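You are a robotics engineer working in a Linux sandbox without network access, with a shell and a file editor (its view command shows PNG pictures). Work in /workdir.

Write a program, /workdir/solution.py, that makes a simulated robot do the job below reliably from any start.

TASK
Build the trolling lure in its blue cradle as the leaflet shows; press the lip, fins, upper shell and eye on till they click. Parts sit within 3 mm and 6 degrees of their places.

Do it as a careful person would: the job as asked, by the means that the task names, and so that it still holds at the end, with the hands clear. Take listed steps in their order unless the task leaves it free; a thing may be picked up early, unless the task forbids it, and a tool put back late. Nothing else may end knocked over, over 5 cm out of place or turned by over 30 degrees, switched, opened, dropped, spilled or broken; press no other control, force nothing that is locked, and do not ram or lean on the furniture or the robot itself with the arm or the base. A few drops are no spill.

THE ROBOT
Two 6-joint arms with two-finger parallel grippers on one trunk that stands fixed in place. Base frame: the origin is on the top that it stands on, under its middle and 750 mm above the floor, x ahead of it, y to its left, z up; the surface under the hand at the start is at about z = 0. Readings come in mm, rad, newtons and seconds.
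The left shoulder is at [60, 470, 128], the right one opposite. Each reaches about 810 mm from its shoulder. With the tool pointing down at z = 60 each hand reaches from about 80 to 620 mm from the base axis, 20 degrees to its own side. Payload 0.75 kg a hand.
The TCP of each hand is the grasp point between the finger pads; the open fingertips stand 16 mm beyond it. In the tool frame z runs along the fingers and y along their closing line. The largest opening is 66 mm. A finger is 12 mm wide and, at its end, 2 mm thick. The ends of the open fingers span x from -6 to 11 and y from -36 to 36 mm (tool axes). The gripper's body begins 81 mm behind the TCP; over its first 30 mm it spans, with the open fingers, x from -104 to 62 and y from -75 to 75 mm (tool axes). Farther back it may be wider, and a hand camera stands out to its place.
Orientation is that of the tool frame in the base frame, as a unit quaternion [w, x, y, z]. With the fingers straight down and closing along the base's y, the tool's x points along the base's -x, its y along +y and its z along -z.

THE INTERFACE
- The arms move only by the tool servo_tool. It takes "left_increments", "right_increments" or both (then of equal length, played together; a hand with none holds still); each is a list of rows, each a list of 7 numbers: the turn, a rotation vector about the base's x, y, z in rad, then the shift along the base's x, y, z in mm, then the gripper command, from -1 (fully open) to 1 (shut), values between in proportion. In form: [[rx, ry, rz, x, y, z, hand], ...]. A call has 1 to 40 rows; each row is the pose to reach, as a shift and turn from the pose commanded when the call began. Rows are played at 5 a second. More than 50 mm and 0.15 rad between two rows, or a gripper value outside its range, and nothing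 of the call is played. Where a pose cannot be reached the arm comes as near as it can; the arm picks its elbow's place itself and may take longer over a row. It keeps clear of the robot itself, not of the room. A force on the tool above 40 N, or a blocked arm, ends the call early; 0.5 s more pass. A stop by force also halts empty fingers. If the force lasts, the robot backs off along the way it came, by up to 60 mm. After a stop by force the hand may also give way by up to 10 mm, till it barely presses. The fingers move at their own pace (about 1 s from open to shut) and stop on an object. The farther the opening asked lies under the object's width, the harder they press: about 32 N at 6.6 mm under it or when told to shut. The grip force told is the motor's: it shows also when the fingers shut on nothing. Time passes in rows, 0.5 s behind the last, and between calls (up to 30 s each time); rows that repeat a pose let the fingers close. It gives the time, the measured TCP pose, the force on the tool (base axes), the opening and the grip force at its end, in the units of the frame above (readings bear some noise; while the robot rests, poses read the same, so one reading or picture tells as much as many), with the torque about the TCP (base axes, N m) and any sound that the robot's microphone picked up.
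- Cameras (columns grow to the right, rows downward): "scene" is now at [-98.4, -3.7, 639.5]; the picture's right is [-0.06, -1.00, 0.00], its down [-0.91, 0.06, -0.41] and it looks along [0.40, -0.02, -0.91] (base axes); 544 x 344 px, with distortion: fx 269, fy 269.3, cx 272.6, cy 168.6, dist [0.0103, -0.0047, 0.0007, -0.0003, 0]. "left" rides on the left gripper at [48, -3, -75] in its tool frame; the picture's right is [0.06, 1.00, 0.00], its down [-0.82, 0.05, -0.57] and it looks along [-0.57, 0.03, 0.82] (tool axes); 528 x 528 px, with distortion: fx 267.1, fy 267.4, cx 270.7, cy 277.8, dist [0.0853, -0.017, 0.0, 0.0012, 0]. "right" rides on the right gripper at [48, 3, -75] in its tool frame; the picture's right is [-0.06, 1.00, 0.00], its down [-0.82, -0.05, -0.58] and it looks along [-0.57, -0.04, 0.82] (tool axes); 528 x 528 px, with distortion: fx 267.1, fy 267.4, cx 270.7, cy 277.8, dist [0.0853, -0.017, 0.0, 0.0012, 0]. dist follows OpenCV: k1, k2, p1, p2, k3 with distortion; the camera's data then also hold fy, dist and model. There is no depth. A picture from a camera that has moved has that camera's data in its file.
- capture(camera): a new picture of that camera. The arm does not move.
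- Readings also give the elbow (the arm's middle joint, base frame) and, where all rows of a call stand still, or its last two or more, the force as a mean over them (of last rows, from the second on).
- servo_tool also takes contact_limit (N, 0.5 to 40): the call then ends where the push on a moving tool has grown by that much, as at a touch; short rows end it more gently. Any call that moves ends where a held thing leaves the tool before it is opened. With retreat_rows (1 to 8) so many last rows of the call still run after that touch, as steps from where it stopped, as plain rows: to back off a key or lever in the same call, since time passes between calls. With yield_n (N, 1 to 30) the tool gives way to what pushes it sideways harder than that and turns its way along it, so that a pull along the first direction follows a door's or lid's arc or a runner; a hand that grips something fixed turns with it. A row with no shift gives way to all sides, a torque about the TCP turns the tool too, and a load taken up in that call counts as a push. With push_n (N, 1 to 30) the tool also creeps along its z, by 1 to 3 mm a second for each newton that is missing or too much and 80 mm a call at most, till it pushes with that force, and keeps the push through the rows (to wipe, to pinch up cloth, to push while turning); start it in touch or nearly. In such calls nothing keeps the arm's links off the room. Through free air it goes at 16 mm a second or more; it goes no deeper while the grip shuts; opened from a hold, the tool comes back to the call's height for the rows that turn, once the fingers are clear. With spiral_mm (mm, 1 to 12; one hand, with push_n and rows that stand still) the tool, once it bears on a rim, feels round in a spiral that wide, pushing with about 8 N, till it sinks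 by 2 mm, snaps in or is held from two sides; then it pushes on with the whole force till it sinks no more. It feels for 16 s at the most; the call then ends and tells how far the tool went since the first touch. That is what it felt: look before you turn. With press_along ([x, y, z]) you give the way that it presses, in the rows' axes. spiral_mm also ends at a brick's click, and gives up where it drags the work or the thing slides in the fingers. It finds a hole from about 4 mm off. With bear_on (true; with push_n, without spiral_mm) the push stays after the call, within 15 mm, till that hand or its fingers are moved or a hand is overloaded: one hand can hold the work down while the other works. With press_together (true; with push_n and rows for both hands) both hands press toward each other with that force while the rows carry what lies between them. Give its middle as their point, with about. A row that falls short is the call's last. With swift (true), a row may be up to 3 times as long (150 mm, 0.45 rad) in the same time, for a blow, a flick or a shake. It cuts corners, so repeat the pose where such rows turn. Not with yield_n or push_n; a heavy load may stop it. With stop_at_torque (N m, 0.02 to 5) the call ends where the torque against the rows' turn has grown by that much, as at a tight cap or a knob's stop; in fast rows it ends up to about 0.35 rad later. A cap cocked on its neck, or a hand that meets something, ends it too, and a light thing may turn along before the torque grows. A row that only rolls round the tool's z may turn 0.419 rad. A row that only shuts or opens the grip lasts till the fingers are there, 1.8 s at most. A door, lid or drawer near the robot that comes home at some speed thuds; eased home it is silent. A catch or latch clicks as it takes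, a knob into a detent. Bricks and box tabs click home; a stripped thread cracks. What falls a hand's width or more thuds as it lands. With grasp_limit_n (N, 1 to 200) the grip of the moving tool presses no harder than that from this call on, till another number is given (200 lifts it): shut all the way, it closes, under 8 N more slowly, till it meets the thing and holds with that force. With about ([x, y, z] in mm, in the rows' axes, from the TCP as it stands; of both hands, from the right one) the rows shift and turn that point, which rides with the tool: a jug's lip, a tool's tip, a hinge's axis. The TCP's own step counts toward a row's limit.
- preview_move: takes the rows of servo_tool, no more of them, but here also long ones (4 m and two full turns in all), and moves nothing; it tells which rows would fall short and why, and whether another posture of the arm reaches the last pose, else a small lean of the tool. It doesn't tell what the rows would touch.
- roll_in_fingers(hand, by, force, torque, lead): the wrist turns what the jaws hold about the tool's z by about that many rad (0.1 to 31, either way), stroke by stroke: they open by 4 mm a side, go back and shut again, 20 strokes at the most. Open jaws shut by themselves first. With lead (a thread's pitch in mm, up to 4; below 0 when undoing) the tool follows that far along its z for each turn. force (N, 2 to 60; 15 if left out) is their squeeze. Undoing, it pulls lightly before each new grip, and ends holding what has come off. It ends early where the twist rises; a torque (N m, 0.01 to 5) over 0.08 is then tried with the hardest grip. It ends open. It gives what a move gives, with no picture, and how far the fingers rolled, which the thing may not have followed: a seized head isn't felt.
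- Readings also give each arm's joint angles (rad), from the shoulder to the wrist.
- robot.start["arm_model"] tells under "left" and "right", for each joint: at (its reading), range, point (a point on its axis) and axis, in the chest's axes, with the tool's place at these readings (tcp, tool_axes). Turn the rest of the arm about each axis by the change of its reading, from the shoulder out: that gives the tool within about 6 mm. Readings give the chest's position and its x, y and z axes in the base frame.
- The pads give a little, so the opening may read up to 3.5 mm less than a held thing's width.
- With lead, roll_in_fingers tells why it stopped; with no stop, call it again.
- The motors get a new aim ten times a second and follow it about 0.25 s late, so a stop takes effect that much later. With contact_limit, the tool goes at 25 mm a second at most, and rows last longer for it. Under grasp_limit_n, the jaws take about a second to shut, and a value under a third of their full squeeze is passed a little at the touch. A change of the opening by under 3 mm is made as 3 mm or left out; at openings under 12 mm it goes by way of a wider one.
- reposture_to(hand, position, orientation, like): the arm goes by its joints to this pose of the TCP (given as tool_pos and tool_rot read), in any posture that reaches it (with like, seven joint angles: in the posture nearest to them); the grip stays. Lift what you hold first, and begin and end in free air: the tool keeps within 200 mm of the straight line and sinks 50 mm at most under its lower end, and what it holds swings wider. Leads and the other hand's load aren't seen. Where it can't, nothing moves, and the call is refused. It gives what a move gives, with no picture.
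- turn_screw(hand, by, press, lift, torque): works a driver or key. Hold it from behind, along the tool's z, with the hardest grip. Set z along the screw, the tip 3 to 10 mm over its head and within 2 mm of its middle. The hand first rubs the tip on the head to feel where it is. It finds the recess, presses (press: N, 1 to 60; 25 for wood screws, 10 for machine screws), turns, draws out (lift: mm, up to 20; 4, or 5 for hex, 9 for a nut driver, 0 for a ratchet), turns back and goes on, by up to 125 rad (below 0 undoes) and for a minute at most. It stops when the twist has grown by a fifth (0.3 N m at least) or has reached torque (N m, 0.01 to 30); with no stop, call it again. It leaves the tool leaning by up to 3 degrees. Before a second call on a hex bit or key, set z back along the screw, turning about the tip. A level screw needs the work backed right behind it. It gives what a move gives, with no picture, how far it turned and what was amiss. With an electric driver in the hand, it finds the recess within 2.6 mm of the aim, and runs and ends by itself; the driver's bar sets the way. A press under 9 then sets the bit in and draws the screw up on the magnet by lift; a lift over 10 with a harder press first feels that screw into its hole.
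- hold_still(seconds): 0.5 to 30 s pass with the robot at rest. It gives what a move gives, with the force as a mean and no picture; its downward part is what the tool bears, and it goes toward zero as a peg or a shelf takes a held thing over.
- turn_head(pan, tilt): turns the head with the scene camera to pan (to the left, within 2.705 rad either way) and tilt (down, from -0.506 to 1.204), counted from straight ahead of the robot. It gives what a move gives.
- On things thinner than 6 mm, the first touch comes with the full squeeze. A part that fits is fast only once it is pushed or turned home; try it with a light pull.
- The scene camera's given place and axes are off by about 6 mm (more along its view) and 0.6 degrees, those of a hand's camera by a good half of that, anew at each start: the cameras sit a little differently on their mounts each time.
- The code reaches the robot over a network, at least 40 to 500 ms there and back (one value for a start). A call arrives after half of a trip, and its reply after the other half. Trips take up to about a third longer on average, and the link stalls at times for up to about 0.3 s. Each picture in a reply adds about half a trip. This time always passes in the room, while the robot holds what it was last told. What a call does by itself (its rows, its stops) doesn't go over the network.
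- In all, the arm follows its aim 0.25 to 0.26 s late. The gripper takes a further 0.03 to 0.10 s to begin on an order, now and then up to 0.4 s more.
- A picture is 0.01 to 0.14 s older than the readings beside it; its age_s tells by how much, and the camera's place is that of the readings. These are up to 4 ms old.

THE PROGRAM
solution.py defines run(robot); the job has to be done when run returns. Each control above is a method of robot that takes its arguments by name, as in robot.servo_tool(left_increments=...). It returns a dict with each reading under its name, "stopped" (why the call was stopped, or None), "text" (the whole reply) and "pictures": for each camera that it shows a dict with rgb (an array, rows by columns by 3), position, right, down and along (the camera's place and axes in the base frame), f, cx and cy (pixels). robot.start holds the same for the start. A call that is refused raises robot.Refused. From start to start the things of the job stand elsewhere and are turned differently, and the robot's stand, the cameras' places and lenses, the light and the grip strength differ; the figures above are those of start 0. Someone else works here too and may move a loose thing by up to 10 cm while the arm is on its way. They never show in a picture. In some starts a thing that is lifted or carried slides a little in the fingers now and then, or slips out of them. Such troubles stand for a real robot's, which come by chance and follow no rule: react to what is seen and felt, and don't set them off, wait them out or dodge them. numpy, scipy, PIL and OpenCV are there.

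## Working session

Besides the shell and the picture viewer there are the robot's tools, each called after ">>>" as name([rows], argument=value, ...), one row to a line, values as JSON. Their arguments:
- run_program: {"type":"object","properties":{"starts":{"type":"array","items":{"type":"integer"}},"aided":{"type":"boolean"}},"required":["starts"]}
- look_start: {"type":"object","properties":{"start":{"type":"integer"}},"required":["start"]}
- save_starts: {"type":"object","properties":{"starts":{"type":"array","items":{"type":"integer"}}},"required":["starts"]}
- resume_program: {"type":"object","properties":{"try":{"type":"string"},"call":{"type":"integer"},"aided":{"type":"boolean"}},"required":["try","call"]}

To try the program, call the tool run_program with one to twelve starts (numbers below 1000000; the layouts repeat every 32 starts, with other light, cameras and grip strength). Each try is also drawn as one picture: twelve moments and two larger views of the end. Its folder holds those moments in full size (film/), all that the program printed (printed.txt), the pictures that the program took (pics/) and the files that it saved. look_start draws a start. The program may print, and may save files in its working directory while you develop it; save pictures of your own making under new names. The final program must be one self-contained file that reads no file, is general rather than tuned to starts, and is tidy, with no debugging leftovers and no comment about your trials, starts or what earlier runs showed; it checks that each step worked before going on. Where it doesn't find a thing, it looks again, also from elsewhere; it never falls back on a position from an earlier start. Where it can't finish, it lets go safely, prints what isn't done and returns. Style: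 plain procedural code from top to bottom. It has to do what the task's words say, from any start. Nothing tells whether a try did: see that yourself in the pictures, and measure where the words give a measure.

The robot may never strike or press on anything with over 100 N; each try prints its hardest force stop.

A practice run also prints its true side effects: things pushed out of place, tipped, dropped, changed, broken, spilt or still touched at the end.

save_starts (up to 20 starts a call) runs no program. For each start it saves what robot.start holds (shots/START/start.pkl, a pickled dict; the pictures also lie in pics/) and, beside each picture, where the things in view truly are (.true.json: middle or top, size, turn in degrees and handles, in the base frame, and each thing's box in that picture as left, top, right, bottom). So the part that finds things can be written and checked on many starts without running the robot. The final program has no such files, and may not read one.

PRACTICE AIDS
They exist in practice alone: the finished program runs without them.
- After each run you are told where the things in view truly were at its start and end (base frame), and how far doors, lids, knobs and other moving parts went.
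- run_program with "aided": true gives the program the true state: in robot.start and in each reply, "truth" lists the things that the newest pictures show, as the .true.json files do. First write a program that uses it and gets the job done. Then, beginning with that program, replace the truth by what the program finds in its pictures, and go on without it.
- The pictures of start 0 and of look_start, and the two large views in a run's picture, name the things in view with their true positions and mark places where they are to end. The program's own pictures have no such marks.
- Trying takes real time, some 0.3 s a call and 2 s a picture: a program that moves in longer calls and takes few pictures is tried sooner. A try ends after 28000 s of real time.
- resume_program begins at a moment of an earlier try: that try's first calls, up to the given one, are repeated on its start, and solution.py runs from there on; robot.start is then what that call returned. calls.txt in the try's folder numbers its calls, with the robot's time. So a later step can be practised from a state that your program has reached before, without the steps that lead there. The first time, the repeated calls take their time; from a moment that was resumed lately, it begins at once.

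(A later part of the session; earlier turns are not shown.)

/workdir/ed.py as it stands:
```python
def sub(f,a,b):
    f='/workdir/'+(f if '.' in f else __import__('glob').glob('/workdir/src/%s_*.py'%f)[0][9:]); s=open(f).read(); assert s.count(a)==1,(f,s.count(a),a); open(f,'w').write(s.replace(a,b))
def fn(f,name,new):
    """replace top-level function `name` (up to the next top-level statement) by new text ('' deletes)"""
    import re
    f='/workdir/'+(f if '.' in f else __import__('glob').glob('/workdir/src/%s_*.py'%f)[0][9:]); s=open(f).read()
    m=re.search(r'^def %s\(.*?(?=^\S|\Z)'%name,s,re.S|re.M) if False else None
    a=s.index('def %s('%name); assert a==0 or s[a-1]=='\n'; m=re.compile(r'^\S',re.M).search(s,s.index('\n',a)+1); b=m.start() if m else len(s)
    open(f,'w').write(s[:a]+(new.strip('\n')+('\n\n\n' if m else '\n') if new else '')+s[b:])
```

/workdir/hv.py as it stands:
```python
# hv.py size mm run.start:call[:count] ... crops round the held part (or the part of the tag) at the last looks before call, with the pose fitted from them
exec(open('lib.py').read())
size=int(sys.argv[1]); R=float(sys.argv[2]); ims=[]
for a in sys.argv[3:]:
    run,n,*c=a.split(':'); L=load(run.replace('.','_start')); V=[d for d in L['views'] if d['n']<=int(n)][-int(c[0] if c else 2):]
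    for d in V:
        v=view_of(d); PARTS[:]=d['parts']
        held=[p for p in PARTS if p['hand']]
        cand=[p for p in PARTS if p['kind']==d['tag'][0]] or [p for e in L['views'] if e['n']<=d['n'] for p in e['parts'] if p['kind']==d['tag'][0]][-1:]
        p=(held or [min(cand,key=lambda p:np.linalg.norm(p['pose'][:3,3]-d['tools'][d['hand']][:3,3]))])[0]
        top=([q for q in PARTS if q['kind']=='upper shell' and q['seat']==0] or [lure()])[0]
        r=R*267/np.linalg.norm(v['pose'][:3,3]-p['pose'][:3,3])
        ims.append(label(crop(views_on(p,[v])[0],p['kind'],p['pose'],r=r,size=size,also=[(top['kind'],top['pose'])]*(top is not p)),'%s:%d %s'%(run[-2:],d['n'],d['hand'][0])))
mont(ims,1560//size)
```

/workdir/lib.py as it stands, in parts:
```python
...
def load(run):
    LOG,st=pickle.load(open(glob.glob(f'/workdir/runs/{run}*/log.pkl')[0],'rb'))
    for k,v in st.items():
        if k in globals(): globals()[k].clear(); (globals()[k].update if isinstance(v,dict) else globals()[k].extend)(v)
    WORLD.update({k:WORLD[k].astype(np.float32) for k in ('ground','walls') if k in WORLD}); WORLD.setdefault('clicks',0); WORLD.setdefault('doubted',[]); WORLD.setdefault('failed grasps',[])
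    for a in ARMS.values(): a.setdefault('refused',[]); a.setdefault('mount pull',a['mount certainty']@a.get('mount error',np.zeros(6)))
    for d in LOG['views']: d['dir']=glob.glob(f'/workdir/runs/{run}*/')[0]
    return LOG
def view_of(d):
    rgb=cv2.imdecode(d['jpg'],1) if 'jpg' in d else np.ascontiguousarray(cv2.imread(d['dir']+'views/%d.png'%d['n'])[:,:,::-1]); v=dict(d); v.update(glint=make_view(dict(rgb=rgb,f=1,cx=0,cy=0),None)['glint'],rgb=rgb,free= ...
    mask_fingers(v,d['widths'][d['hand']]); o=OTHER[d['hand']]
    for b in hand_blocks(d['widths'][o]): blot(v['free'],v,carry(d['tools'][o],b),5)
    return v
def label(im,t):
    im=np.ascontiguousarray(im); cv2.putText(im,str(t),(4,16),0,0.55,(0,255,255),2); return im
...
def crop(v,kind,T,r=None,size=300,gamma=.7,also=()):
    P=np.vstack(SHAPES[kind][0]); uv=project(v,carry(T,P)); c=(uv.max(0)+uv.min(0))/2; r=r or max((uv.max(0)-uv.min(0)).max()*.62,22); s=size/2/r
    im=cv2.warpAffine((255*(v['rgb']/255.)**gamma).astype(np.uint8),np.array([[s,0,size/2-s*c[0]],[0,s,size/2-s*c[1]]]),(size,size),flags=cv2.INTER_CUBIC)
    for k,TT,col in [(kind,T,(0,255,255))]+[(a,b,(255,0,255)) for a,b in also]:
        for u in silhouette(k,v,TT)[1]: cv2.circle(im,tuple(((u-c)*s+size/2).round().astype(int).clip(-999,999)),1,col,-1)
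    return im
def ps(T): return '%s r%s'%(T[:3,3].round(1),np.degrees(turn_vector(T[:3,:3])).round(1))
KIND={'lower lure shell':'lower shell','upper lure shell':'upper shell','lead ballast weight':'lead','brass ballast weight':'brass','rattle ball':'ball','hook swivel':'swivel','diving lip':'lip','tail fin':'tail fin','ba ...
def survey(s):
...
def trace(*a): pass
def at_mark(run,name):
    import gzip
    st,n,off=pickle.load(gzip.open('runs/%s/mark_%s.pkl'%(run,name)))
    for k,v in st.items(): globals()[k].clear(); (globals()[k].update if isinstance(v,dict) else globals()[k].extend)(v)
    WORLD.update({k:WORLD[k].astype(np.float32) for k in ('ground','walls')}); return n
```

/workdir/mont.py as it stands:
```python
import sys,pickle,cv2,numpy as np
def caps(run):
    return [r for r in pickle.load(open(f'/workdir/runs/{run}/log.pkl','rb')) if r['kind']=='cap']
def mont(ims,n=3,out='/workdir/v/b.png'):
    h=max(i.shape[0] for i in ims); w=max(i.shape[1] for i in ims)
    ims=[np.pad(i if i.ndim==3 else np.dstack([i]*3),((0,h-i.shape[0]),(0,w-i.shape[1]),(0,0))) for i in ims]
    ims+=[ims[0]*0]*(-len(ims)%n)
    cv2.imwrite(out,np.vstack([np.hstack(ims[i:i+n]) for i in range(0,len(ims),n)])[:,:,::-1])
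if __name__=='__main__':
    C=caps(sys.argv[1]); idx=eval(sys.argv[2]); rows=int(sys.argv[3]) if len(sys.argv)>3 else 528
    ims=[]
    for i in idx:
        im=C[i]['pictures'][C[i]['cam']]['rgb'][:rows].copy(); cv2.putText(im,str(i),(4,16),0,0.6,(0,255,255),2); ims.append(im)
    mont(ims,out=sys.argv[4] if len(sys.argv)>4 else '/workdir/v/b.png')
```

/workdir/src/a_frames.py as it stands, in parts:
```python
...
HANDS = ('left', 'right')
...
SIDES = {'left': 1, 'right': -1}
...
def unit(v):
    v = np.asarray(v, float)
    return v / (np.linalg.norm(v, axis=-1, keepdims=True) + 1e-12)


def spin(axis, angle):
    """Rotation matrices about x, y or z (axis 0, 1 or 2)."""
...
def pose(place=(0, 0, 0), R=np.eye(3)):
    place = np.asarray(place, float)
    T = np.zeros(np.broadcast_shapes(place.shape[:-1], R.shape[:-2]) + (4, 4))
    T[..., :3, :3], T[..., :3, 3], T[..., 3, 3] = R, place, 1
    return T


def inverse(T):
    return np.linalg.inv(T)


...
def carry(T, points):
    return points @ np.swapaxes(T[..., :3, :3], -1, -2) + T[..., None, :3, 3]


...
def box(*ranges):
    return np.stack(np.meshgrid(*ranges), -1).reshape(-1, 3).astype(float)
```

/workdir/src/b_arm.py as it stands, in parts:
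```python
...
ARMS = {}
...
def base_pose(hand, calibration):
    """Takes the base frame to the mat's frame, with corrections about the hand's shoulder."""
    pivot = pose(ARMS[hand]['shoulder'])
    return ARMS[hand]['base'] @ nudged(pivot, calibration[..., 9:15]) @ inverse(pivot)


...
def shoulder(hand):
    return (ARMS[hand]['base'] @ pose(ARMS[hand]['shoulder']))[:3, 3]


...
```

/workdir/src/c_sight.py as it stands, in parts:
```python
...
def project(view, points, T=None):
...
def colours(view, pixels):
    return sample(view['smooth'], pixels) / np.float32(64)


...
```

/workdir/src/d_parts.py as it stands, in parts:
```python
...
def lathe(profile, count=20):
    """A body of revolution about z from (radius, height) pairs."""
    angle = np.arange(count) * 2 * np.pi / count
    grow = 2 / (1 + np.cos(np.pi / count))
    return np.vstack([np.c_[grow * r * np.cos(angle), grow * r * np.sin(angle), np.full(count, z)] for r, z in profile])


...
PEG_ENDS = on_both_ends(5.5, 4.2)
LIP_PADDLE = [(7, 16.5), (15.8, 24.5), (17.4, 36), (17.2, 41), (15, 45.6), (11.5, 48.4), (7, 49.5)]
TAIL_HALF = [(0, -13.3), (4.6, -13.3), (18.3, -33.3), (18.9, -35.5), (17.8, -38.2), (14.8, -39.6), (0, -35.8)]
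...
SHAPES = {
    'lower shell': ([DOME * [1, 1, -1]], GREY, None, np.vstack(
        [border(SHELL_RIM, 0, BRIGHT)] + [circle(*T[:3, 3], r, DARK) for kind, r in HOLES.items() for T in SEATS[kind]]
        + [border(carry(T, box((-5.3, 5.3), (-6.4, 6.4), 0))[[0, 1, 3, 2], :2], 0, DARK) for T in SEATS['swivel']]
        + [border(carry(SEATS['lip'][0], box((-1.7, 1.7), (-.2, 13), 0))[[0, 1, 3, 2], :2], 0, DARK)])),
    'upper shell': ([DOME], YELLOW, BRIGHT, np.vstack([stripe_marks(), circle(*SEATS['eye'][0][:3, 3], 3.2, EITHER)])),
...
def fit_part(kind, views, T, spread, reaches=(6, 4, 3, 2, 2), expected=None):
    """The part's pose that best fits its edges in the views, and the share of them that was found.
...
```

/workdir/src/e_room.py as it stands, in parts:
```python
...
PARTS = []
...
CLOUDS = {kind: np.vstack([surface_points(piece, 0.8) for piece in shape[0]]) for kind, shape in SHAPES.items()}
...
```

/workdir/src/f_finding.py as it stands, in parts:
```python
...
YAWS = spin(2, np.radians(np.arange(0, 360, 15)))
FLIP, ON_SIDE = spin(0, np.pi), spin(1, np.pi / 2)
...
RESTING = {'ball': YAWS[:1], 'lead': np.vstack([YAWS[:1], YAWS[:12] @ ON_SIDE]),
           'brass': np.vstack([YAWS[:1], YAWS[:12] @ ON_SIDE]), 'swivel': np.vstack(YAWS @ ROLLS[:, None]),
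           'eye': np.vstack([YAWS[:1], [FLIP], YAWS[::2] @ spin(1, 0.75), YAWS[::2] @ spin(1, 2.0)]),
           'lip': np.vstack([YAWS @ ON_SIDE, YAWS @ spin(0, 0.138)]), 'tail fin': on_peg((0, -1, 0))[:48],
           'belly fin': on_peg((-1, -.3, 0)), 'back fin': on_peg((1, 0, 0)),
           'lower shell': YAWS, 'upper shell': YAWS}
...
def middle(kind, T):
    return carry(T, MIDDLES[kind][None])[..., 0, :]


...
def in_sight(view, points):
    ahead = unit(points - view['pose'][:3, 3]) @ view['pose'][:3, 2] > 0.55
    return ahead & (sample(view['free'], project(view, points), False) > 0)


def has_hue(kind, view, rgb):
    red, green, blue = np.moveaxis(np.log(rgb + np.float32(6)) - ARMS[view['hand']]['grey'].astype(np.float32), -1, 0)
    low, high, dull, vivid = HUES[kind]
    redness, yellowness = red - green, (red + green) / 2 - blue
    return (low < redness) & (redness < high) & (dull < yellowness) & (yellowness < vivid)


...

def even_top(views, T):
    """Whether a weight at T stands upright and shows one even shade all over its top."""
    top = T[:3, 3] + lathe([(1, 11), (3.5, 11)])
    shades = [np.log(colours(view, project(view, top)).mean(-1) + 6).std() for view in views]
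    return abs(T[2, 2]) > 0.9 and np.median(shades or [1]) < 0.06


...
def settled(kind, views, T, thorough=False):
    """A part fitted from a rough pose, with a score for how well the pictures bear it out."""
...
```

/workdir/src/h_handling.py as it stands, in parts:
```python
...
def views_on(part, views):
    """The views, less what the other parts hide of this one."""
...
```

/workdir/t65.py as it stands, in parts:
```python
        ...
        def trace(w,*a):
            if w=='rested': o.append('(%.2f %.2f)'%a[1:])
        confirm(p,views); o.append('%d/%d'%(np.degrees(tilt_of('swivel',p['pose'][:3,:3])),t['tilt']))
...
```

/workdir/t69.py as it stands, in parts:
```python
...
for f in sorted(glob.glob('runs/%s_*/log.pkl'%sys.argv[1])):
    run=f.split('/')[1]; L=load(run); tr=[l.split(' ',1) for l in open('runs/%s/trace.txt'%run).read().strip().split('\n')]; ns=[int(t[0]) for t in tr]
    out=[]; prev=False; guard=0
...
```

View /workdir/v/b.png

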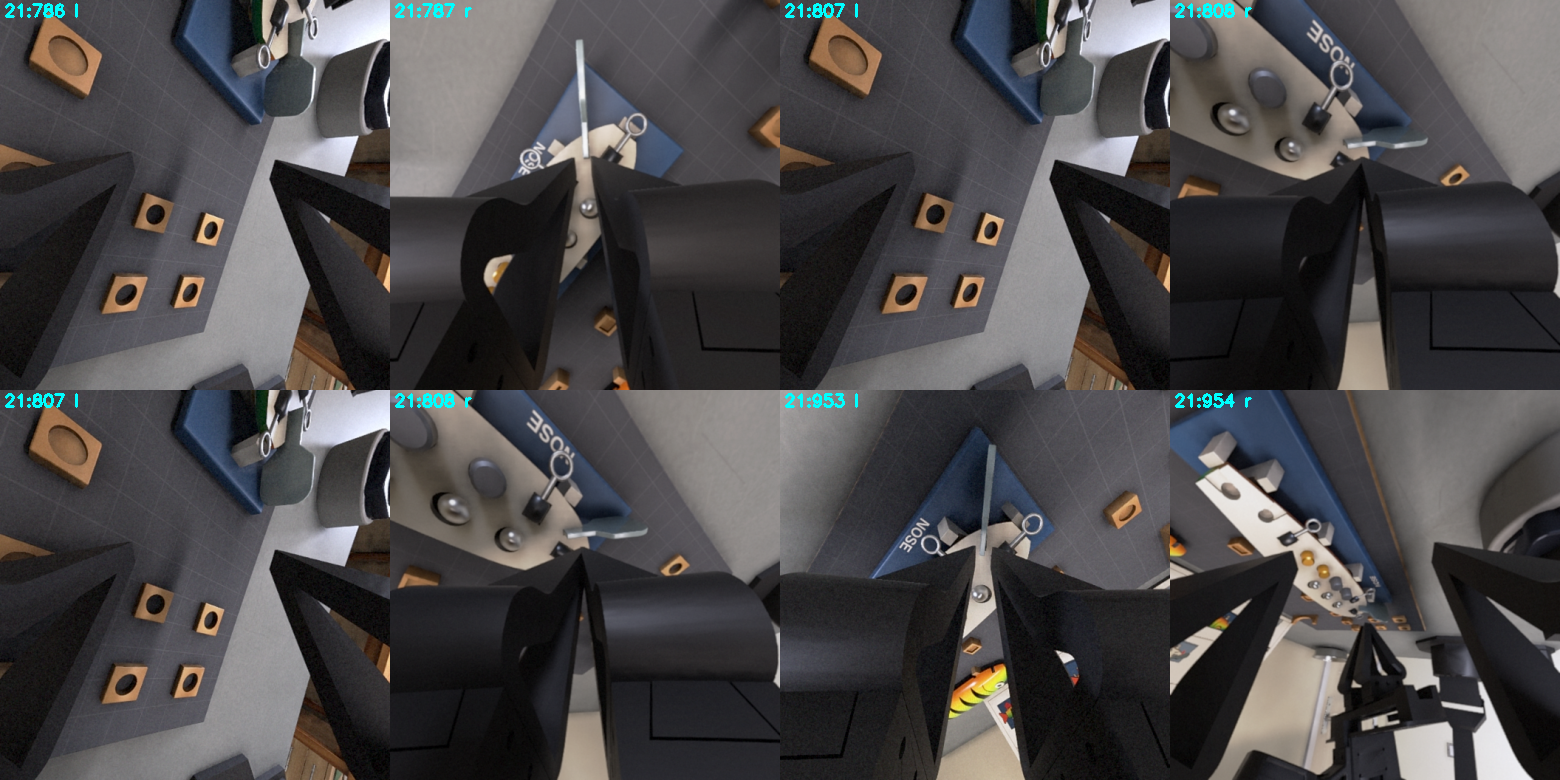

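```bash
cd /workdir && python3 sm.py '03[047]' 'lip' | sed -E 's/\{down[^}]*\}/dn/g; s/ m+ / /g; s/<stoppedinrow3\(>//g; s/ w[0-9.]+@[0-9]+//g; s/ lip 0//' | cut -c1-210
```

```text
33 557: L1.8 h6.1  f0.8 p24 s.64 POKE1.1 p15 <snap> p18 T-97,104,43,-90,2
36 601: R2.0 h1.1 p15 <snap> p18 T-97,104,44,-90,0
37 528: L2.4 h0.8 <snap> T-98,105,44,-90,0
38 568: R1.5 h0.7 p12 <snap> p15 T-97,104,44,-90,0
40 553: R1.1 h0.5 p12 <snap> p15 T-97,104,44,-90,0
44 542: R1.8 h0.7 p12 <snap> p15 T-97,104,44,-90,0
45 598: Rr17. dn L1.2 h6.7  f-0.4 p24 s.45 POKE-0.4 p24 s.57 POKE0.0 p24 s.37 {unclicked } Lr48. dn Lr38. dn Lr26. <stoppedinrow5(> dn Lr32. dn Lr71. c.32 L1.2 h6.1  f0.5 p12 <snap> p15 T-97,103,44,-90,0
46 603: R2.2 h7.2  f0.9 p24 s.60 POKE0.9 p24 s.32 POKE0.1 p24 s.12 s.47 {unclicked } L2.4 h1.1 p15 <snap> p18 T-97,105,44,-90,0
47 525: L1.6 h1.1 p15 <snap> p18 T-97,104,44,-90,0
76 595: R1.7 h7.4  f1.2 p12 <snap> p15 T-97,104,44,-91,0
77 554: Rr17. dn L1.2 h0.4 p24 s.45 POKE-0.2 p24 s.53 POKE0.1 p24 s.40 {unclicked } Lr47. dn Lr20. dn L1.2 h7.1 <[1.2,0.0,0.2]> f1.2 p18 <snap> p21 T-97,105,44,-90,0
79 563: L2.1 h6.5  f0.7 p24 s.49 POKE0.6 p12 <snap> p15 T-97,103,44,-89,0
101 605: L1.5 h7.4  f1.5 p12 <snap> p15 T-97,105,44,-90,0
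32 610: R1.5 h7.8  f1.6 p24 s.43 s.43 POKE1.0 p12 <snap> p15 T-97,104,44,-90,1
34 598: R2.1 h1.1 p15 <snap> p18 T-97,104,44,-90,0
35 520: R2.5 h1.1 p12 <snap> p15 T-97,104,44,-90,0
39 573: L5.0 Rr11. dn Rr17. dn Rr59. c.28 Rr22. dn Rr29. dn Rr34. dn Rr40. dn Rr47. dn Rr53. dn Rr94. S Rr58. dn L2.6 c.28 S Rr65. dn Rr70. dn R11. c.21 S Rr76. dn Rr82. dn Rr88. dn Rr96. c.00 S Rr94. dn Rr101 
41 622: L2.4 h2.1 p15 <snap> p18 T-97,103,44,-90,0
43 573: R1.5 h0.9 p15 <snap> p18 T-97,104,44,-90,0
65 575: L1.9 h6.5  f0.6 p21 <snap> p24 T-97,104,44,-90,0
68 568: R2.0 h1.4 p12 <snap> p15 T-97,104,44,-90,0
70 543: R1.5 h6.8  f0.4 p18 <snap> p21 T-97,104,44,-90,0
72 567: R1.1 h0.5 p15 <snap> p18 T-97,105,44,-91,0
78 604: R2.2 h1.1 p12 <snap> p15 T-97,104,44,-90,0
17 535: L1.6 h1.3 p15 <snap> p18
18 531: R2.3 {escape left [ 0. 0. 50.]} h7.5  f-0.1
19 575: L1.7 h1.0 p15 <snap> p18
20 554: R1.6 h7.2  f-0.2
21 730: R2.4 h7.5  f0.9 p24 s.61 POKE1.2 p24 {reseat } {reseat } {reseat } {reseat } s.00 s.14 SSSS {strayed lip@[-97. 105.7 43. ] s0.62 [-1.4 0.4 -3} L19. h1.0 p24 {reseat } s.00 s.71 POKE1.6 p18 <snap> p21
22 632: R2.1 h1.0 p24 s.48 POKE0.8 p15 <snap> p18 {reseat }
25 546: R1.7 h7.8  f1.3 p12 <snap> p15
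26 549: {escape right [-60. 0. 0.]} SSSS Rr53. c.30 Rr37. dn Rr20. dn L1.4 h0.8 p24 s.50 POKE0.1 p24 s.62 POKE0.1 p24 s.57 {unclicked } Lr52. dn Lr20. dn L0.9 h6.9  f1.4 p24 s.39 POKE1.3 p18 <snap> p21
27 671: R1.5 h7.1  f1.1 p24 s.37 POKE1.0 p24 s.47 POKE-0.1 p15 <snap> p18
```

```bash
cd /workdir && python3 sm.py '03[047]' 'eye' | sed -E 's/\{down[^}]*\}/dn/g; s/ m+ / /g; s/<stoppedinrow3\(>//g; s/ w[0-9.]+@[0-9]+//g; s/ eye 0//; s/\{park both\}//' | cut -c1-130; python3 hv.py 195 16 037.19:940:3 037.19:955:3 037.19:988:3 037.19:1022:3 037.19:1058:3 037.19:1575:3 037.26:1600:3 037.26:1638:3
```

```text
33 831: R3.2 h0.8 p21 <snap> p24 T-67,81,62,-79,0
36 903: R1.4 h0.1 p12 <snap> p15 T-67,81,62,4,0
37 763: L1.1 h1.2 p21 <snap> p24 T-68,82,62,-140,0
38 867: R1.2 h0.1 p24 <snap> T-67,81,62,119,0
40 787: R0.1 h0.6 p24 s.47 POKE0.6 p15 <snap> p18 T-67,82,62,164,0
44 823: R0.9 {bumped } h4.0 <[-0.9,-1.5,0.0> f3.7 h4.2 <[0.4,-0.4,-0.6> f4.1 h4.1 <[-2.9,-1.1,1.7> f4.2 h5.5  f3.9 dn R0.9 h1.5 p1
45 1122: R1.9 h5.3  f0.8 p15 <snap> p18 T-67,82,62,-73,0
46 1074: R1.9 h5.9  f1.1 p15 <snap> p18 T-67,81,62,168,0
47 788: R3.2 h5.1  f1.3 p24 s.58 POKE1.5 p12 <snap> p15 T-67,81,62,88,0
76 858: R1.0 h1.2 p24 s.54 POKE1.4 p15 <snap> p18 T-67,82,62,-53,0
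77 1010: R2.1 h0.9 p12 <snap> p15 T-67,82,62,-77,0
79 871: Rr17. dn Rr25. dn Rr43. dn S Rr52. dn L0.4 h5.5  f1.1 p24 s.49 POKE0.7 p15 <snap> p18 T-67,82,62,-102,0
101 930: L1.1 h1.0 p24 <snap> T-67,82,62,-160,0
32 1054: R5.5 h1.2 p15 <snap> p18 T-67,82,62,49,0
34 906: R1.4 h0.6 p24 s.65 s.65 POKE1.3 p15 <snap> p18 T-67,82,62,-87,0
35 842: R2.1 h1.3 p15 <snap> p18 T-67,81,62,-34,0
39 1491: R4.2 h0.9 p24 s.52 s.52 POKE1.8 p24 <snap> p27 T-67,82,62,138,0
41 858: R3.3 h1.4 p12 <snap> p15 T-67,81,62,-57,0
43 840: R0.4 h0.9 p21 <snap> p24 T-67,81,62,-89,0
65 848: R3.2 h0.5 p12 <snap> p15 T-67,81,62,-76,0
68 831: R1.4 h2.4 p15 <snap> p18 T-67,81,62,-166,0
70 798: R1.2 h0.2 p15 <snap> p18 T-67,82,62,120,0
72 818: R0.1 h6.5  f2.9 p24 s.39 s.39 POKE1.1 p12 <snap> p15 T-67,82,62,5,0
78 889: R1.8 h0.9 p15 <snap> p18 T-67,81,62,169,0
17 839: R4.6 h0.9 p24 s.28 s.57 POKE1.9 p15 <snap> p18 
18 812: R1.9 h1.0 p18 <snap> p21 
19 934: R3.5 c.00 S Rr39. dn Lr33. dn S Lr51. dn Lr44. dn S Lr63. dn Lr56. dn S Lr76. dn Lr69. Lr70. dn S Lr87. dn Lr79. dn S Lr99
20 816: Rr30. dn Rr45. dn S Rr51. dn Rr46. dn S Rr64. dn Rr58. dn Rr75. dn Rr81. dn Rr77. dn S Lr80. dn S Lr85. dn S Lr105 c.28 SS
21 1239: R2.1 h4.0  f1.2 p12 <snap> p15 
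22 999: R1.5 h5.5  f0.7 
26 1182: R4.5 h0.3 p24 s.36 <stoppedinrow6(> POKE-23.7 p30 s.00 s.04 SSSSSS {strayed eye@[-58.4 99.3 64.8] s0.68 [ 8.8 17.9 2} L0.
27 992: R0.5 h5.0  f0.4 p24 <snap> 
```

View /workdir/v/b.png

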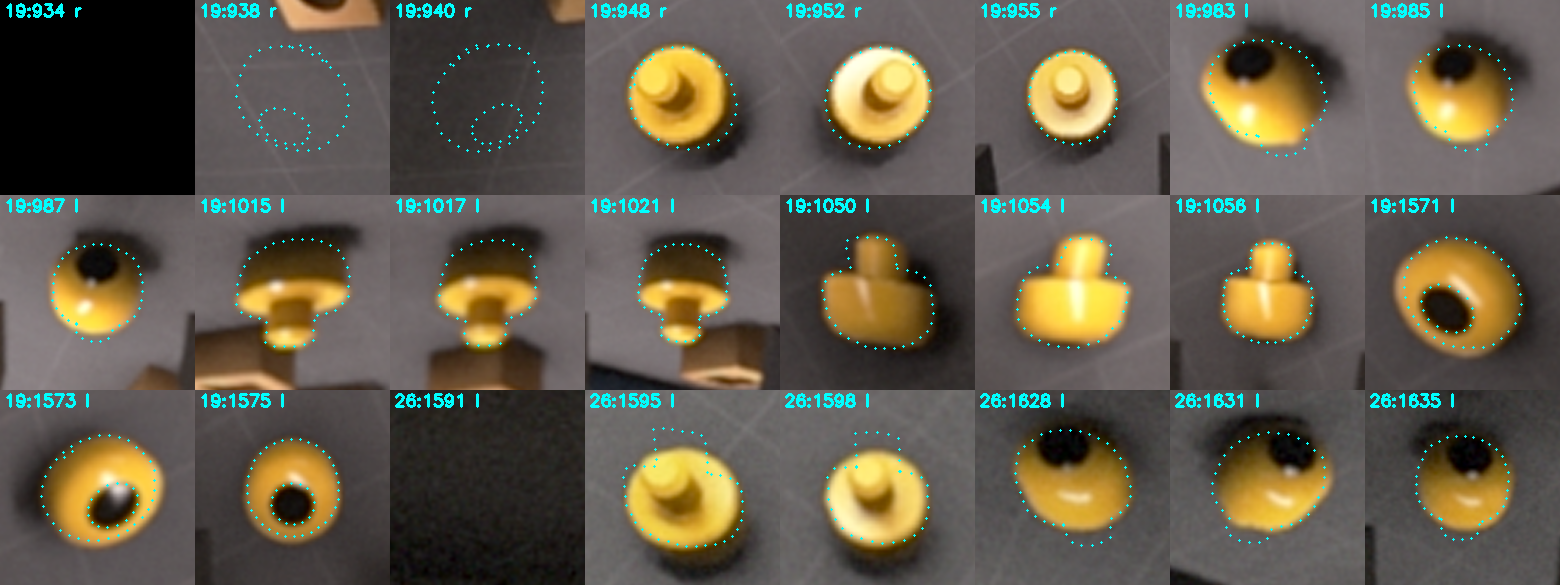

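```bash
cd /workdir && cat ed.py && cat > e1.py <<'E'
exec(open('ed.py').read())
sub('f','def even_top(views, T):','''def by_pupil(views, T):
    """An eye's pose turned to where its yellow shape, less the black pupil, fits the views best."""
    head = pose((0, 0, 3.5))
    turns = (YAWS[:, None] @ spin(1, np.radians(np.arange(0, 181, 15)))).reshape(-1, 3, 3)
    poses, misfit = pose((T @ head)[:3, 3], turns) @ inverse(head), np.zeros(len(turns))
    for view in views:
        centre = project(view, (T @ head)[None, :3, 3])[0]
        if in_sight(view, carry(T, CLOUDS['eye'][::20])).mean() > 0.8:
            yellow = has_hue('eye', view, colours(view, centre + box(range(-31, 32), range(-31, 32), 0)[:, :2]))
            yellow = yellow.reshape(63, 63).astype(np.uint8)
            facing = turns[:, :, 2] @ unit(view['pose'][:3, 3] - T[:3, 3]) > 0.05
            outlines = [project(view, carry(poses, piece)) - centre + 28 for piece in SHAPES['eye'][0] + [PUPIL]]
            for k in range(len(poses)):
                shape = np.zeros((57, 57), np.uint8)
                for outline, value in zip(outlines, (1, 1, 0)[:2 + facing[k]]):
                    cv2.fillConvexPoly(shape, cv2.convexHull((16 * outline[k]).astype(np.int32)), value, shift=4)
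                misfit[k] += cv2.matchTemplate(yellow, shape, cv2.TM_SQDIFF).min()
    return poses[misfit.argmin()] if misfit.any() else T


def even_top(views, T):''')
sub('d',"LIP_PADDLE = [","PUPIL = lathe([(3.2, 8.7), (0, 9.3)])\nLIP_PADDLE = [")
E
python3 e1.py; cat > t73.py <<'E'
exec(open('lib.py').read())
import re
ims=[]
for run in sys.argv[1:]:
    run=run.replace('.','_start'); L=load(run)
    ns=[int(l.split()[0]) for l in open('runs/%s/trace.txt'%run) if ' confirm eye' in l]
    for n in ns:
        D=[d for d in L['views'] if d['n']<=n][-3:]; PARTS[:]=D[-1]['parts']; p=[p for p in PARTS if p['kind']=='eye'][0]
        V=[view_of(d) for d in D if any(q['kind']=='eye' for q in d['parts'])]; V=views_on(p,V); f=settled('eye',V,p['pose'])
        if f['score']<.2: continue
        t=time.time(); T=by_pupil(V,f['pose']); t=time.time()-t; T2,sh=fit_part('eye',V,T,[.1]*3+[2]*3,(3,2,2))
        tl=lambda T:int(np.degrees(np.arccos(T[2,2])))
        tr=[x['tilt'] for x in D[-1]['truth'] or [] if x['name']=='lure eye']
        print(run[-2:],n,tl(f['pose']),tl(T),tl(T2),'%.2f %.2f'%(f['score'],sh),tr,end=' | ')
        v=V[0]; ims.append(label(crop(v,'eye',T2,r=14*267/np.linalg.norm(v['pose'][:3,3]-T[:3,3]),size=130),'%d %d'%(n,tl(T2))))
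print(t); mont(ims[:72],12)
E
python3 t73.py 037.19 037.20 037.26 030.79
```

```text
def sub(f,a,b):
    f='/workdir/'+(f if '.' in f else __import__('glob').glob('/workdir/src/%s_*.py'%f)[0][9:]); s=open(f).read(); assert s.count(a)==1,(f,s.count(a),a); open(f,'w').write(s.replace(a,b))
def fn(f,name,new):
    """replace top-level function `name` (up to the next top-level statement) by new text ('' deletes)"""
    import re
    f='/workdir/'+(f if '.' in f else __import__('glob').glob('/workdir/src/%s_*.py'%f)[0][9:]); s=open(f).read()
    m=re.search(r'^def %s\(.*?(?=^\S|\Z)'%name,s,re.S|re.M) if False else None
    a=s.index('def %s('%name); assert a==0 or s[a-1]=='\n'; m=re.compile(r'^\S',re.M).search(s,s.index('\n',a)+1); b=m.start() if m else len(s)
    open(f,'w').write(s[:a]+(new.strip('\n')+('\n\n\n' if m else '\n') if new else '')+s[b:])
19 955 176 75 74 0.66 0.46 [] | 19 987 107 105 97 0.50 0.65 [] | 19 1021 176 165 173 0.60 0.58 [] | 19 1056 111 90 90 0.54 0.70 [] | 19 1092 175 165 172 0.60 0.56 [] | 19 1129 110 105 98 0.54 0.64 [] | 19 1167 177 165 173 0.59 0.59 [] | 19 1201 112 90 92 0.53 0.71 [] | 19 1223 109 90 87 0.46 0.73 [] | 19 1256 176 180 176 0.71 0.72 [] | 19 1296 107 105 97 0.52 0.64 [] | 19 1332 176 165 172 0.60 0.56 [] | 19 1364 110 90 88 0.46 0.75 [] | 19 1397 175 165 172 0.60 0.57 [] | 19 1430 111 90 88 0.45 0.75 [] | 19 1460 178 59 57 0.41 0.72 [] | 19 1492 143 165 172 0.21 0.64 [] | 19 1505 176 150 147 0.45 0.54 [] | 19 1539 106 105 99 0.66 0.72 [] | 19 1575 3 135 136 0.61 0.80 [] | 20 824 115 14 7 0.36 0.62 [] | 20 857 177 150 149 0.80 0.86 [] | 20 893 179 180 179 0.38 0.77 [] | 20 924 112 90 91 0.60 0.70 [] | 20 960 174 165 165 0.70 0.65 [] | 20 994 113 90 91 0.52 0.64 [] | 20 1027 178 59 56 0.40 0.66 [] | 20 1068 175 59 55 0.60 0.41 [] |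 20 1102 112 90 88 0.57 0.69 [] | 20 1144 116 165 166 0.43 0.67 [] | 20 1176 110 105 105 0.41 0.25 [] | 20 1202 178 105 102 0.23 0.66 [] | 20 1228 111 105 96 0.36 0.64 [] | 20 1263 178 150 148 0.82 0.84 [] | 20 1295 178 105 99 0.38 0.59 [] | 20 1327 178 165 166 0.64 0.66 [] | 20 1359 108 105 100 0.53 0.57 [] | 20 1396 179 14 11 0.83 0.79 [] | 20 1433 178 105 96 0.47 0.68 [] | 20 1465 177 150 148 0.85 0.86 [] | 20 1497 178 105 97 0.48 0.67 [] | 20 1526 177 14 10 0.83 0.82 [] | 20 1561 111 105 100 0.49 0.64 [] | 20 1593 178 150 148 0.82 0.85 [] | 26 1190 4 0 4 0.81 0.83 [] | 26 1324 1 135 137 0.72 0.46 [] | 26 1465 112 59 53 0.21 0.70 [] | 26 1475 51 59 52 0.45 0.71 [] | 26 1601 114 59 57 0.40 0.32 [] | 26 1635 110 105 100 0.48 0.58 [] | 26 1667 179 59 56 0.56 0.36 [] | 26 1700 111 105 100 0.46 0.55 [] | 26 1734 119 180 176 0.58 0.83 [] | 26 1765 113 90 91 0.53 0.65 [] | 26 1799 3 14 7 0.49 0.75 [] | 26 1902 119 90 92 0.42 0.44 [] | 26 1934 112 90 90 0.43 0.62 [] | 26 1961 3 0 3 0.80 0.83 [] | 79 879 112 0 3 0.40 0.73 [0] | 79 922 109 105 102 0.65 0.67 [90] | 79 965 167 0 0 0.51 0.53 [0] | 79 1000 177 105 108 0.34 0.46 [90] | 79 1037 3 14 7 0.83 0.83 [0] | 0.49884843826293945
```

View /workdir/v/b.png

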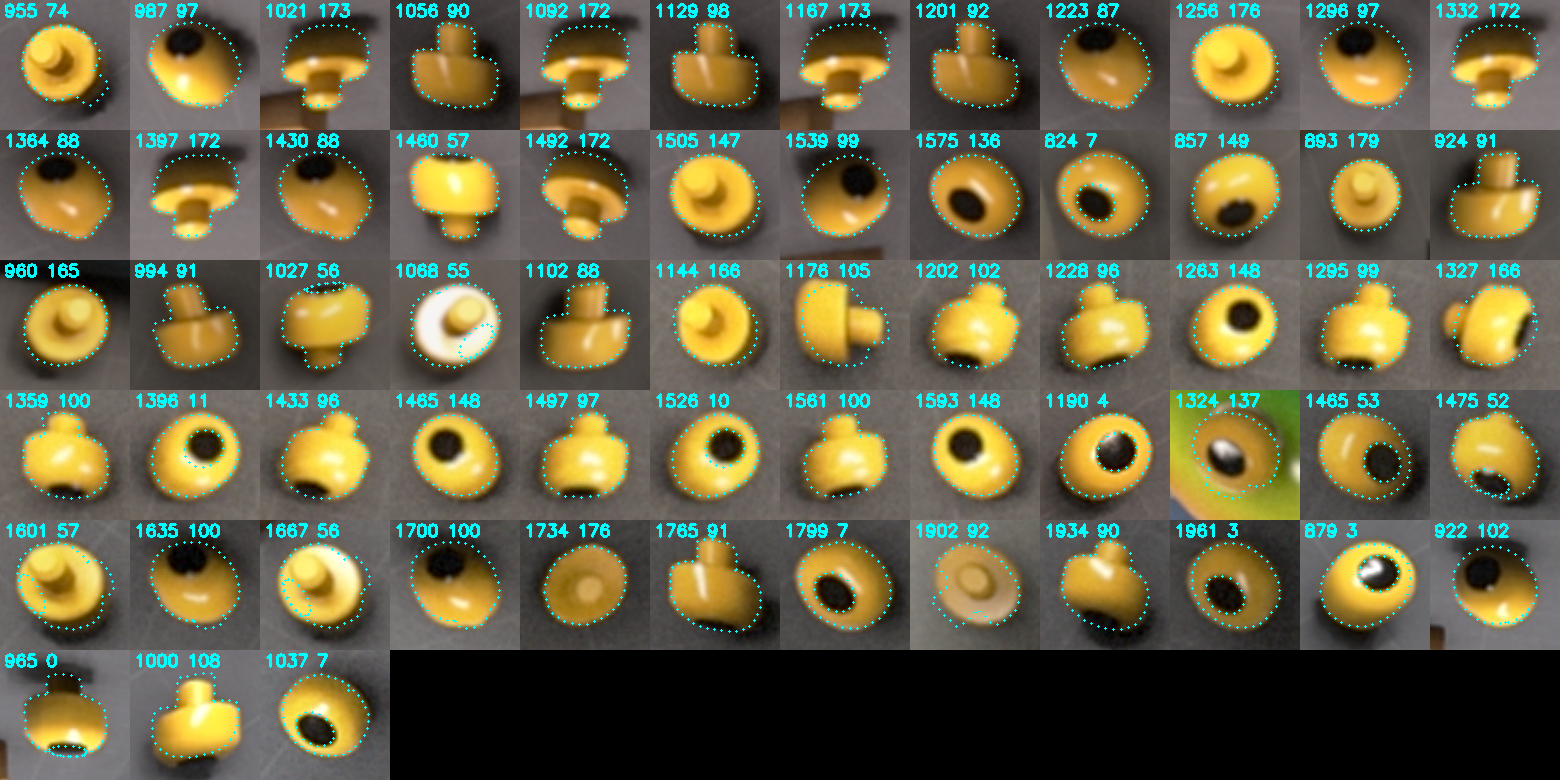

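```bash
cd /workdir && cat > t74.py <<'E'
exec(open('lib.py').read())
C=[]
for run in ['037.19','037.20','037.26','030.79','037.17','037.18','037.21','037.22','037.27','034.32','034.39','034.41','030.44','030.47']:
    run=run.replace('.','_start'); L=load(run)
    ns=[int(l.split()[0]) for l in open('runs/%s/trace.txt'%run) if ' confirm eye' in l]
    for n in ns:
        D=[d for d in L['views'] if d['n']<=n][-3:]; PARTS[:]=D[-1]['parts']; p=[p for p in PARTS if p['kind']=='eye'][0]
        V=[view_of(d) for d in D if any(q['kind']=='eye' for q in d['parts'])]; V=views_on(p,V); f=settled('eye',V,p['pose'])
        if f['score']>.2: C.append((run,n,[{k:v[k] for k in v if k not in('parts','truth','glint')} for v in V],f['pose'],{h:ARMS[h]['grey'] for h in HANDS}))
import gzip
for c in C:
    for v in c[2]: v.pop('smooth')
pickle.dump(C,open('/tmp/eyes.pkl','wb')); print(len(C))
E
python3 t74.py; cat > t75.py <<'E'
exec(open('lib.py').read()); load('037_start19')
C=pickle.load(open('/tmp/eyes.pkl','rb')); ims=[]
for run,n,V,T,g in C:
    if n not in (955,1575,857,1068,1263,1327,1324,1601,1667,1902,1021,879): continue
    for h in HANDS: ARMS[h]['grey']=g[h]
    v=V[0]; v['smooth']=cv2.GaussianBlur(v['rgb'].astype(np.uint16)*64,(0,0),0.7)
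    c=project(v,middle('eye',T)[None])[0]; rgb=colours(v,c+box(range(-25,26),range(-25,26),0)[:,:2]).reshape(51,51,3)
    y=has_hue('eye',v,rgb)
    ims.append(cv2.resize(np.vstack([rgb.clip(0,255),np.dstack([255*y]*3),np.dstack([(rgb[...,0]-rgb[...,2]).clip(0,127)*2]*3)]).astype(np.uint8),None,fx=2.5,fy=2.5,interpolation=0))
cv2.imwrite('v/b.png',np.hstack(ims)[:,:,::-1])
E
python3 t75.py; sed -n 112,124p src/c_sight.py
```

```text
74
    return at, normal * np.where((normal * (out - at)).sum(1) < 0, -1, 1)[:, None]


def colours(view, pixels):
    return sample(view['smooth'], pixels) / np.float32(64)


def contrast(inside, outside, bright, tint):
    """How well the colours on two sides suit a kind of edge. Without a tint the strongest channel counts."""
    step = inside.max(-1) - outside.max(-1) if tint is None else (inside - outside) @ np.float32(tint)
    return np.where(bright == EITHER, np.sqrt(np.square(inside - outside).mean(-1)), step * bright)
```

View /workdir/v/b.png

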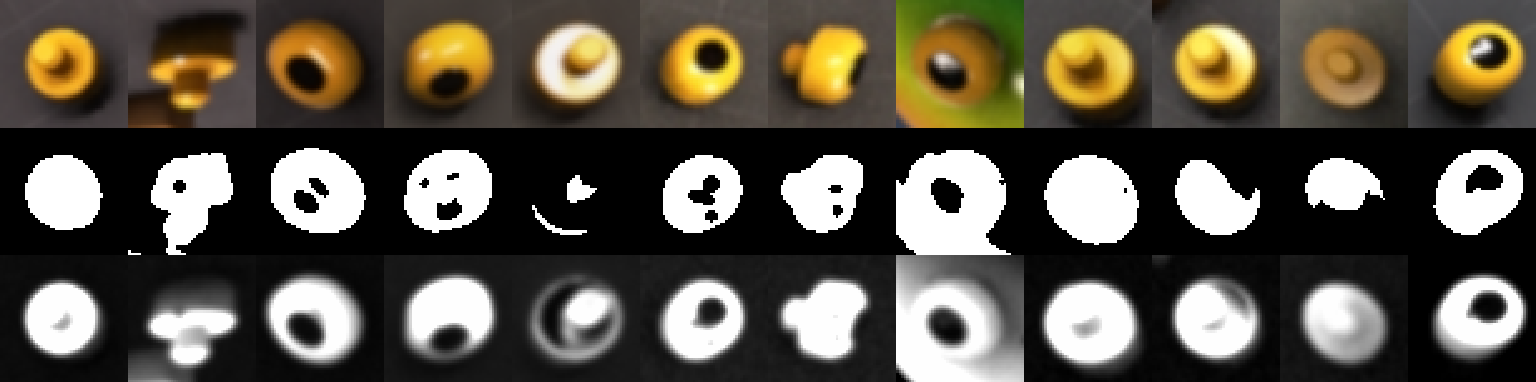

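```bash
cd /workdir && cat > e1.py <<'E'
exec(open('ed.py').read())
fn('f','by_pupil','''def by_pupil(views, T):
    """The pose of an eye near T, of all the ways it may lie, that its outline and its black pupil bear out best."""
    head, fits = pose((0, 0, 3.5)), []
    for R in RESTING['eye']:
        fitted, score = fit_part('eye', views, pose((T @ head)[:3, 3], R) @ inverse(head), [.08] * 3 + [2] * 3, (4, 3, 2))
        for view in views:
            pupil, iris = (np.percentile(colours(view, project(view, carry(fitted, lathe([ring]))))[:, 0], share) + 12
                           for ring, share in (((1.8, 9), 50), ((5, 7.8), 30)))
            facing = np.clip(fitted[:3, 2] @ unit(view['pose'][:3, 3] - T[:3, 3]) / 0.3, 0, 1)
            score += facing * np.clip(np.log(iris / pupil) - 0.3, -0.3, 0.3) / len(views)
        fits.append((score, fitted))
    return max(fits, key=lambda fit: fit[0])[1]
''')
sub('d',"PUPIL = lathe([(3.2, 8.7), (0, 9.3)])\n","")
sub('f',"np.vstack([YAWS[:1], [FLIP], YAWS[::2] @ spin(1, 0.75), YAWS[::2] @ spin(1, 2.0)])","np.vstack([YAWS[:1], [FLIP], YAWS @ ON_SIDE, YAWS[::2] @ spin(1, 0.8)])")
E
python3 e1.py; cat > t76.py <<'E'
exec(open('lib.py').read()); load('037_start19')
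C=pickle.load(open('/tmp/eyes.pkl','rb')); ims=[]; t=time.time()
for run,n,V,T,g in C:
    for h in HANDS: ARMS[h]['grey']=g[h]
    for v in V: v['smooth']=cv2.GaussianBlur(v['rgb'].astype(np.uint16)*64,(0,0),0.7)
    T2=by_pupil(V,T); v=V[0]
    ims.append(label(crop(v,'eye',T2,r=14*267/np.linalg.norm(v['pose'][:3,3]-T[:3,3]),size=120),'%d %d'%(n,np.degrees(np.arccos(T2[2,2])))))
    for v in V: v.pop('smooth')
print((time.time()-t)/len(C)); mont(ims,13)
E
python3 t76.py
```

```text
0.771434261992171
```

View /workdir/v/b.png

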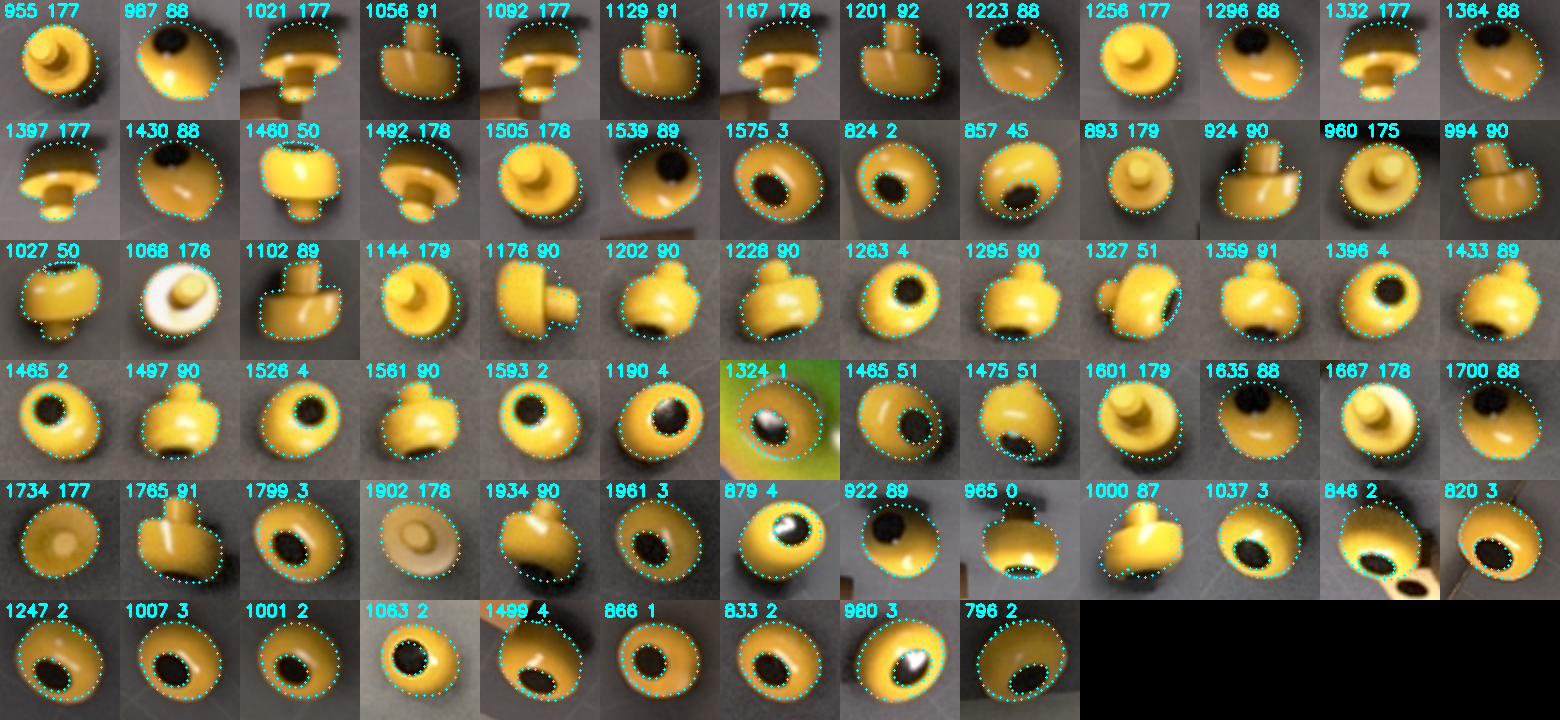

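```bash
cd /workdir && cat > t77.py <<'E'
exec(open('lib.py').read())
OFF={16:(218,50),17:(218,50),18:(268,0),19:(268,50),20:(318,-50),21:(268,0),22:(218,0),23:(218,50),24:(218,-50),25:(318,-50),26:(318,100),27:(218,-50)}
for s,o in OFF.items():
    at_mark('037_start%d'%s,'lower shell0'); out=[]
    for h in HANDS:
        true=np.array([60,470*SIDES[h]])-o
        out+=[(shoulder(h)[:2]-true).round(), ((base_pose(h,ARMS[h]['calibration'])@pose(ARMS[h]['shoulder']))[:2,3]-true).round()]
    print(s,*out, (np.mean([base_pose(h,ARMS[h]['calibration'])@pose(ARMS[h]['shoulder']) for h in HANDS],0)[:2,3]-np.array([60,0])+o).round())
E
python3 t77.py; python3 mosaic.py 037.23 -280 40 250 520 12 2.6 0 380; cp v/b.png v/a.png;  python3 mosaic.py 037.24 -280 40 -520 -250 12 2.6 0 930; python3 -c "
import cv2,numpy as np; cv2.imwrite('v/b.png',np.hstack([cv2.imread('v/a.png'),cv2.imread('v/b.png')]))"
```

```text
16 [ 9. -2.] [ 4. -4.] [-1. -2.] [7. 1.] [ 5. -1.]
17 [-9.  2.] [-11.   1.] [-0.  2.] [ 1. -1.] [-5. -0.]
18 [-2.  0.] [-11.  -3.] [-2.  0.] [ 1. -0.] [-5. -1.]
19 [ 1. -1.] [ 0. -0.] [-8. -1.] [-2. -1.] [-1. -1.]
20 [1. 1.] [4. 4.] [1. 1.] [9. 1.] [7. 3.]
21 [  1. -11.] [2. 3.] [  1. -11.] [-3.  0.] [-0.  2.]
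22 [-6. -1.] [3. 1.] [ 4. -1.] [-6. -0.] [-1.  0.]
23 [ 6. -9.] [-10.   3.] [ 6. -9.] [-0. -0.] [-5.  1.]
24 [-2.  0.] [-11.   3.] [-2.  0.] [1. 0.] [-5.  2.]
25 [ 7. -0.] [-0. -0.] [ 7. -0.] [ 3. -1.] [ 1. -0.]
26 [ 1. -6.] [-4. -2.] [13. -6.] [1. 3.] [-2.  1.]
27 [0. 6.] [-3. -4.] [0. 6.] [6. 0.] [ 1. -2.]
```

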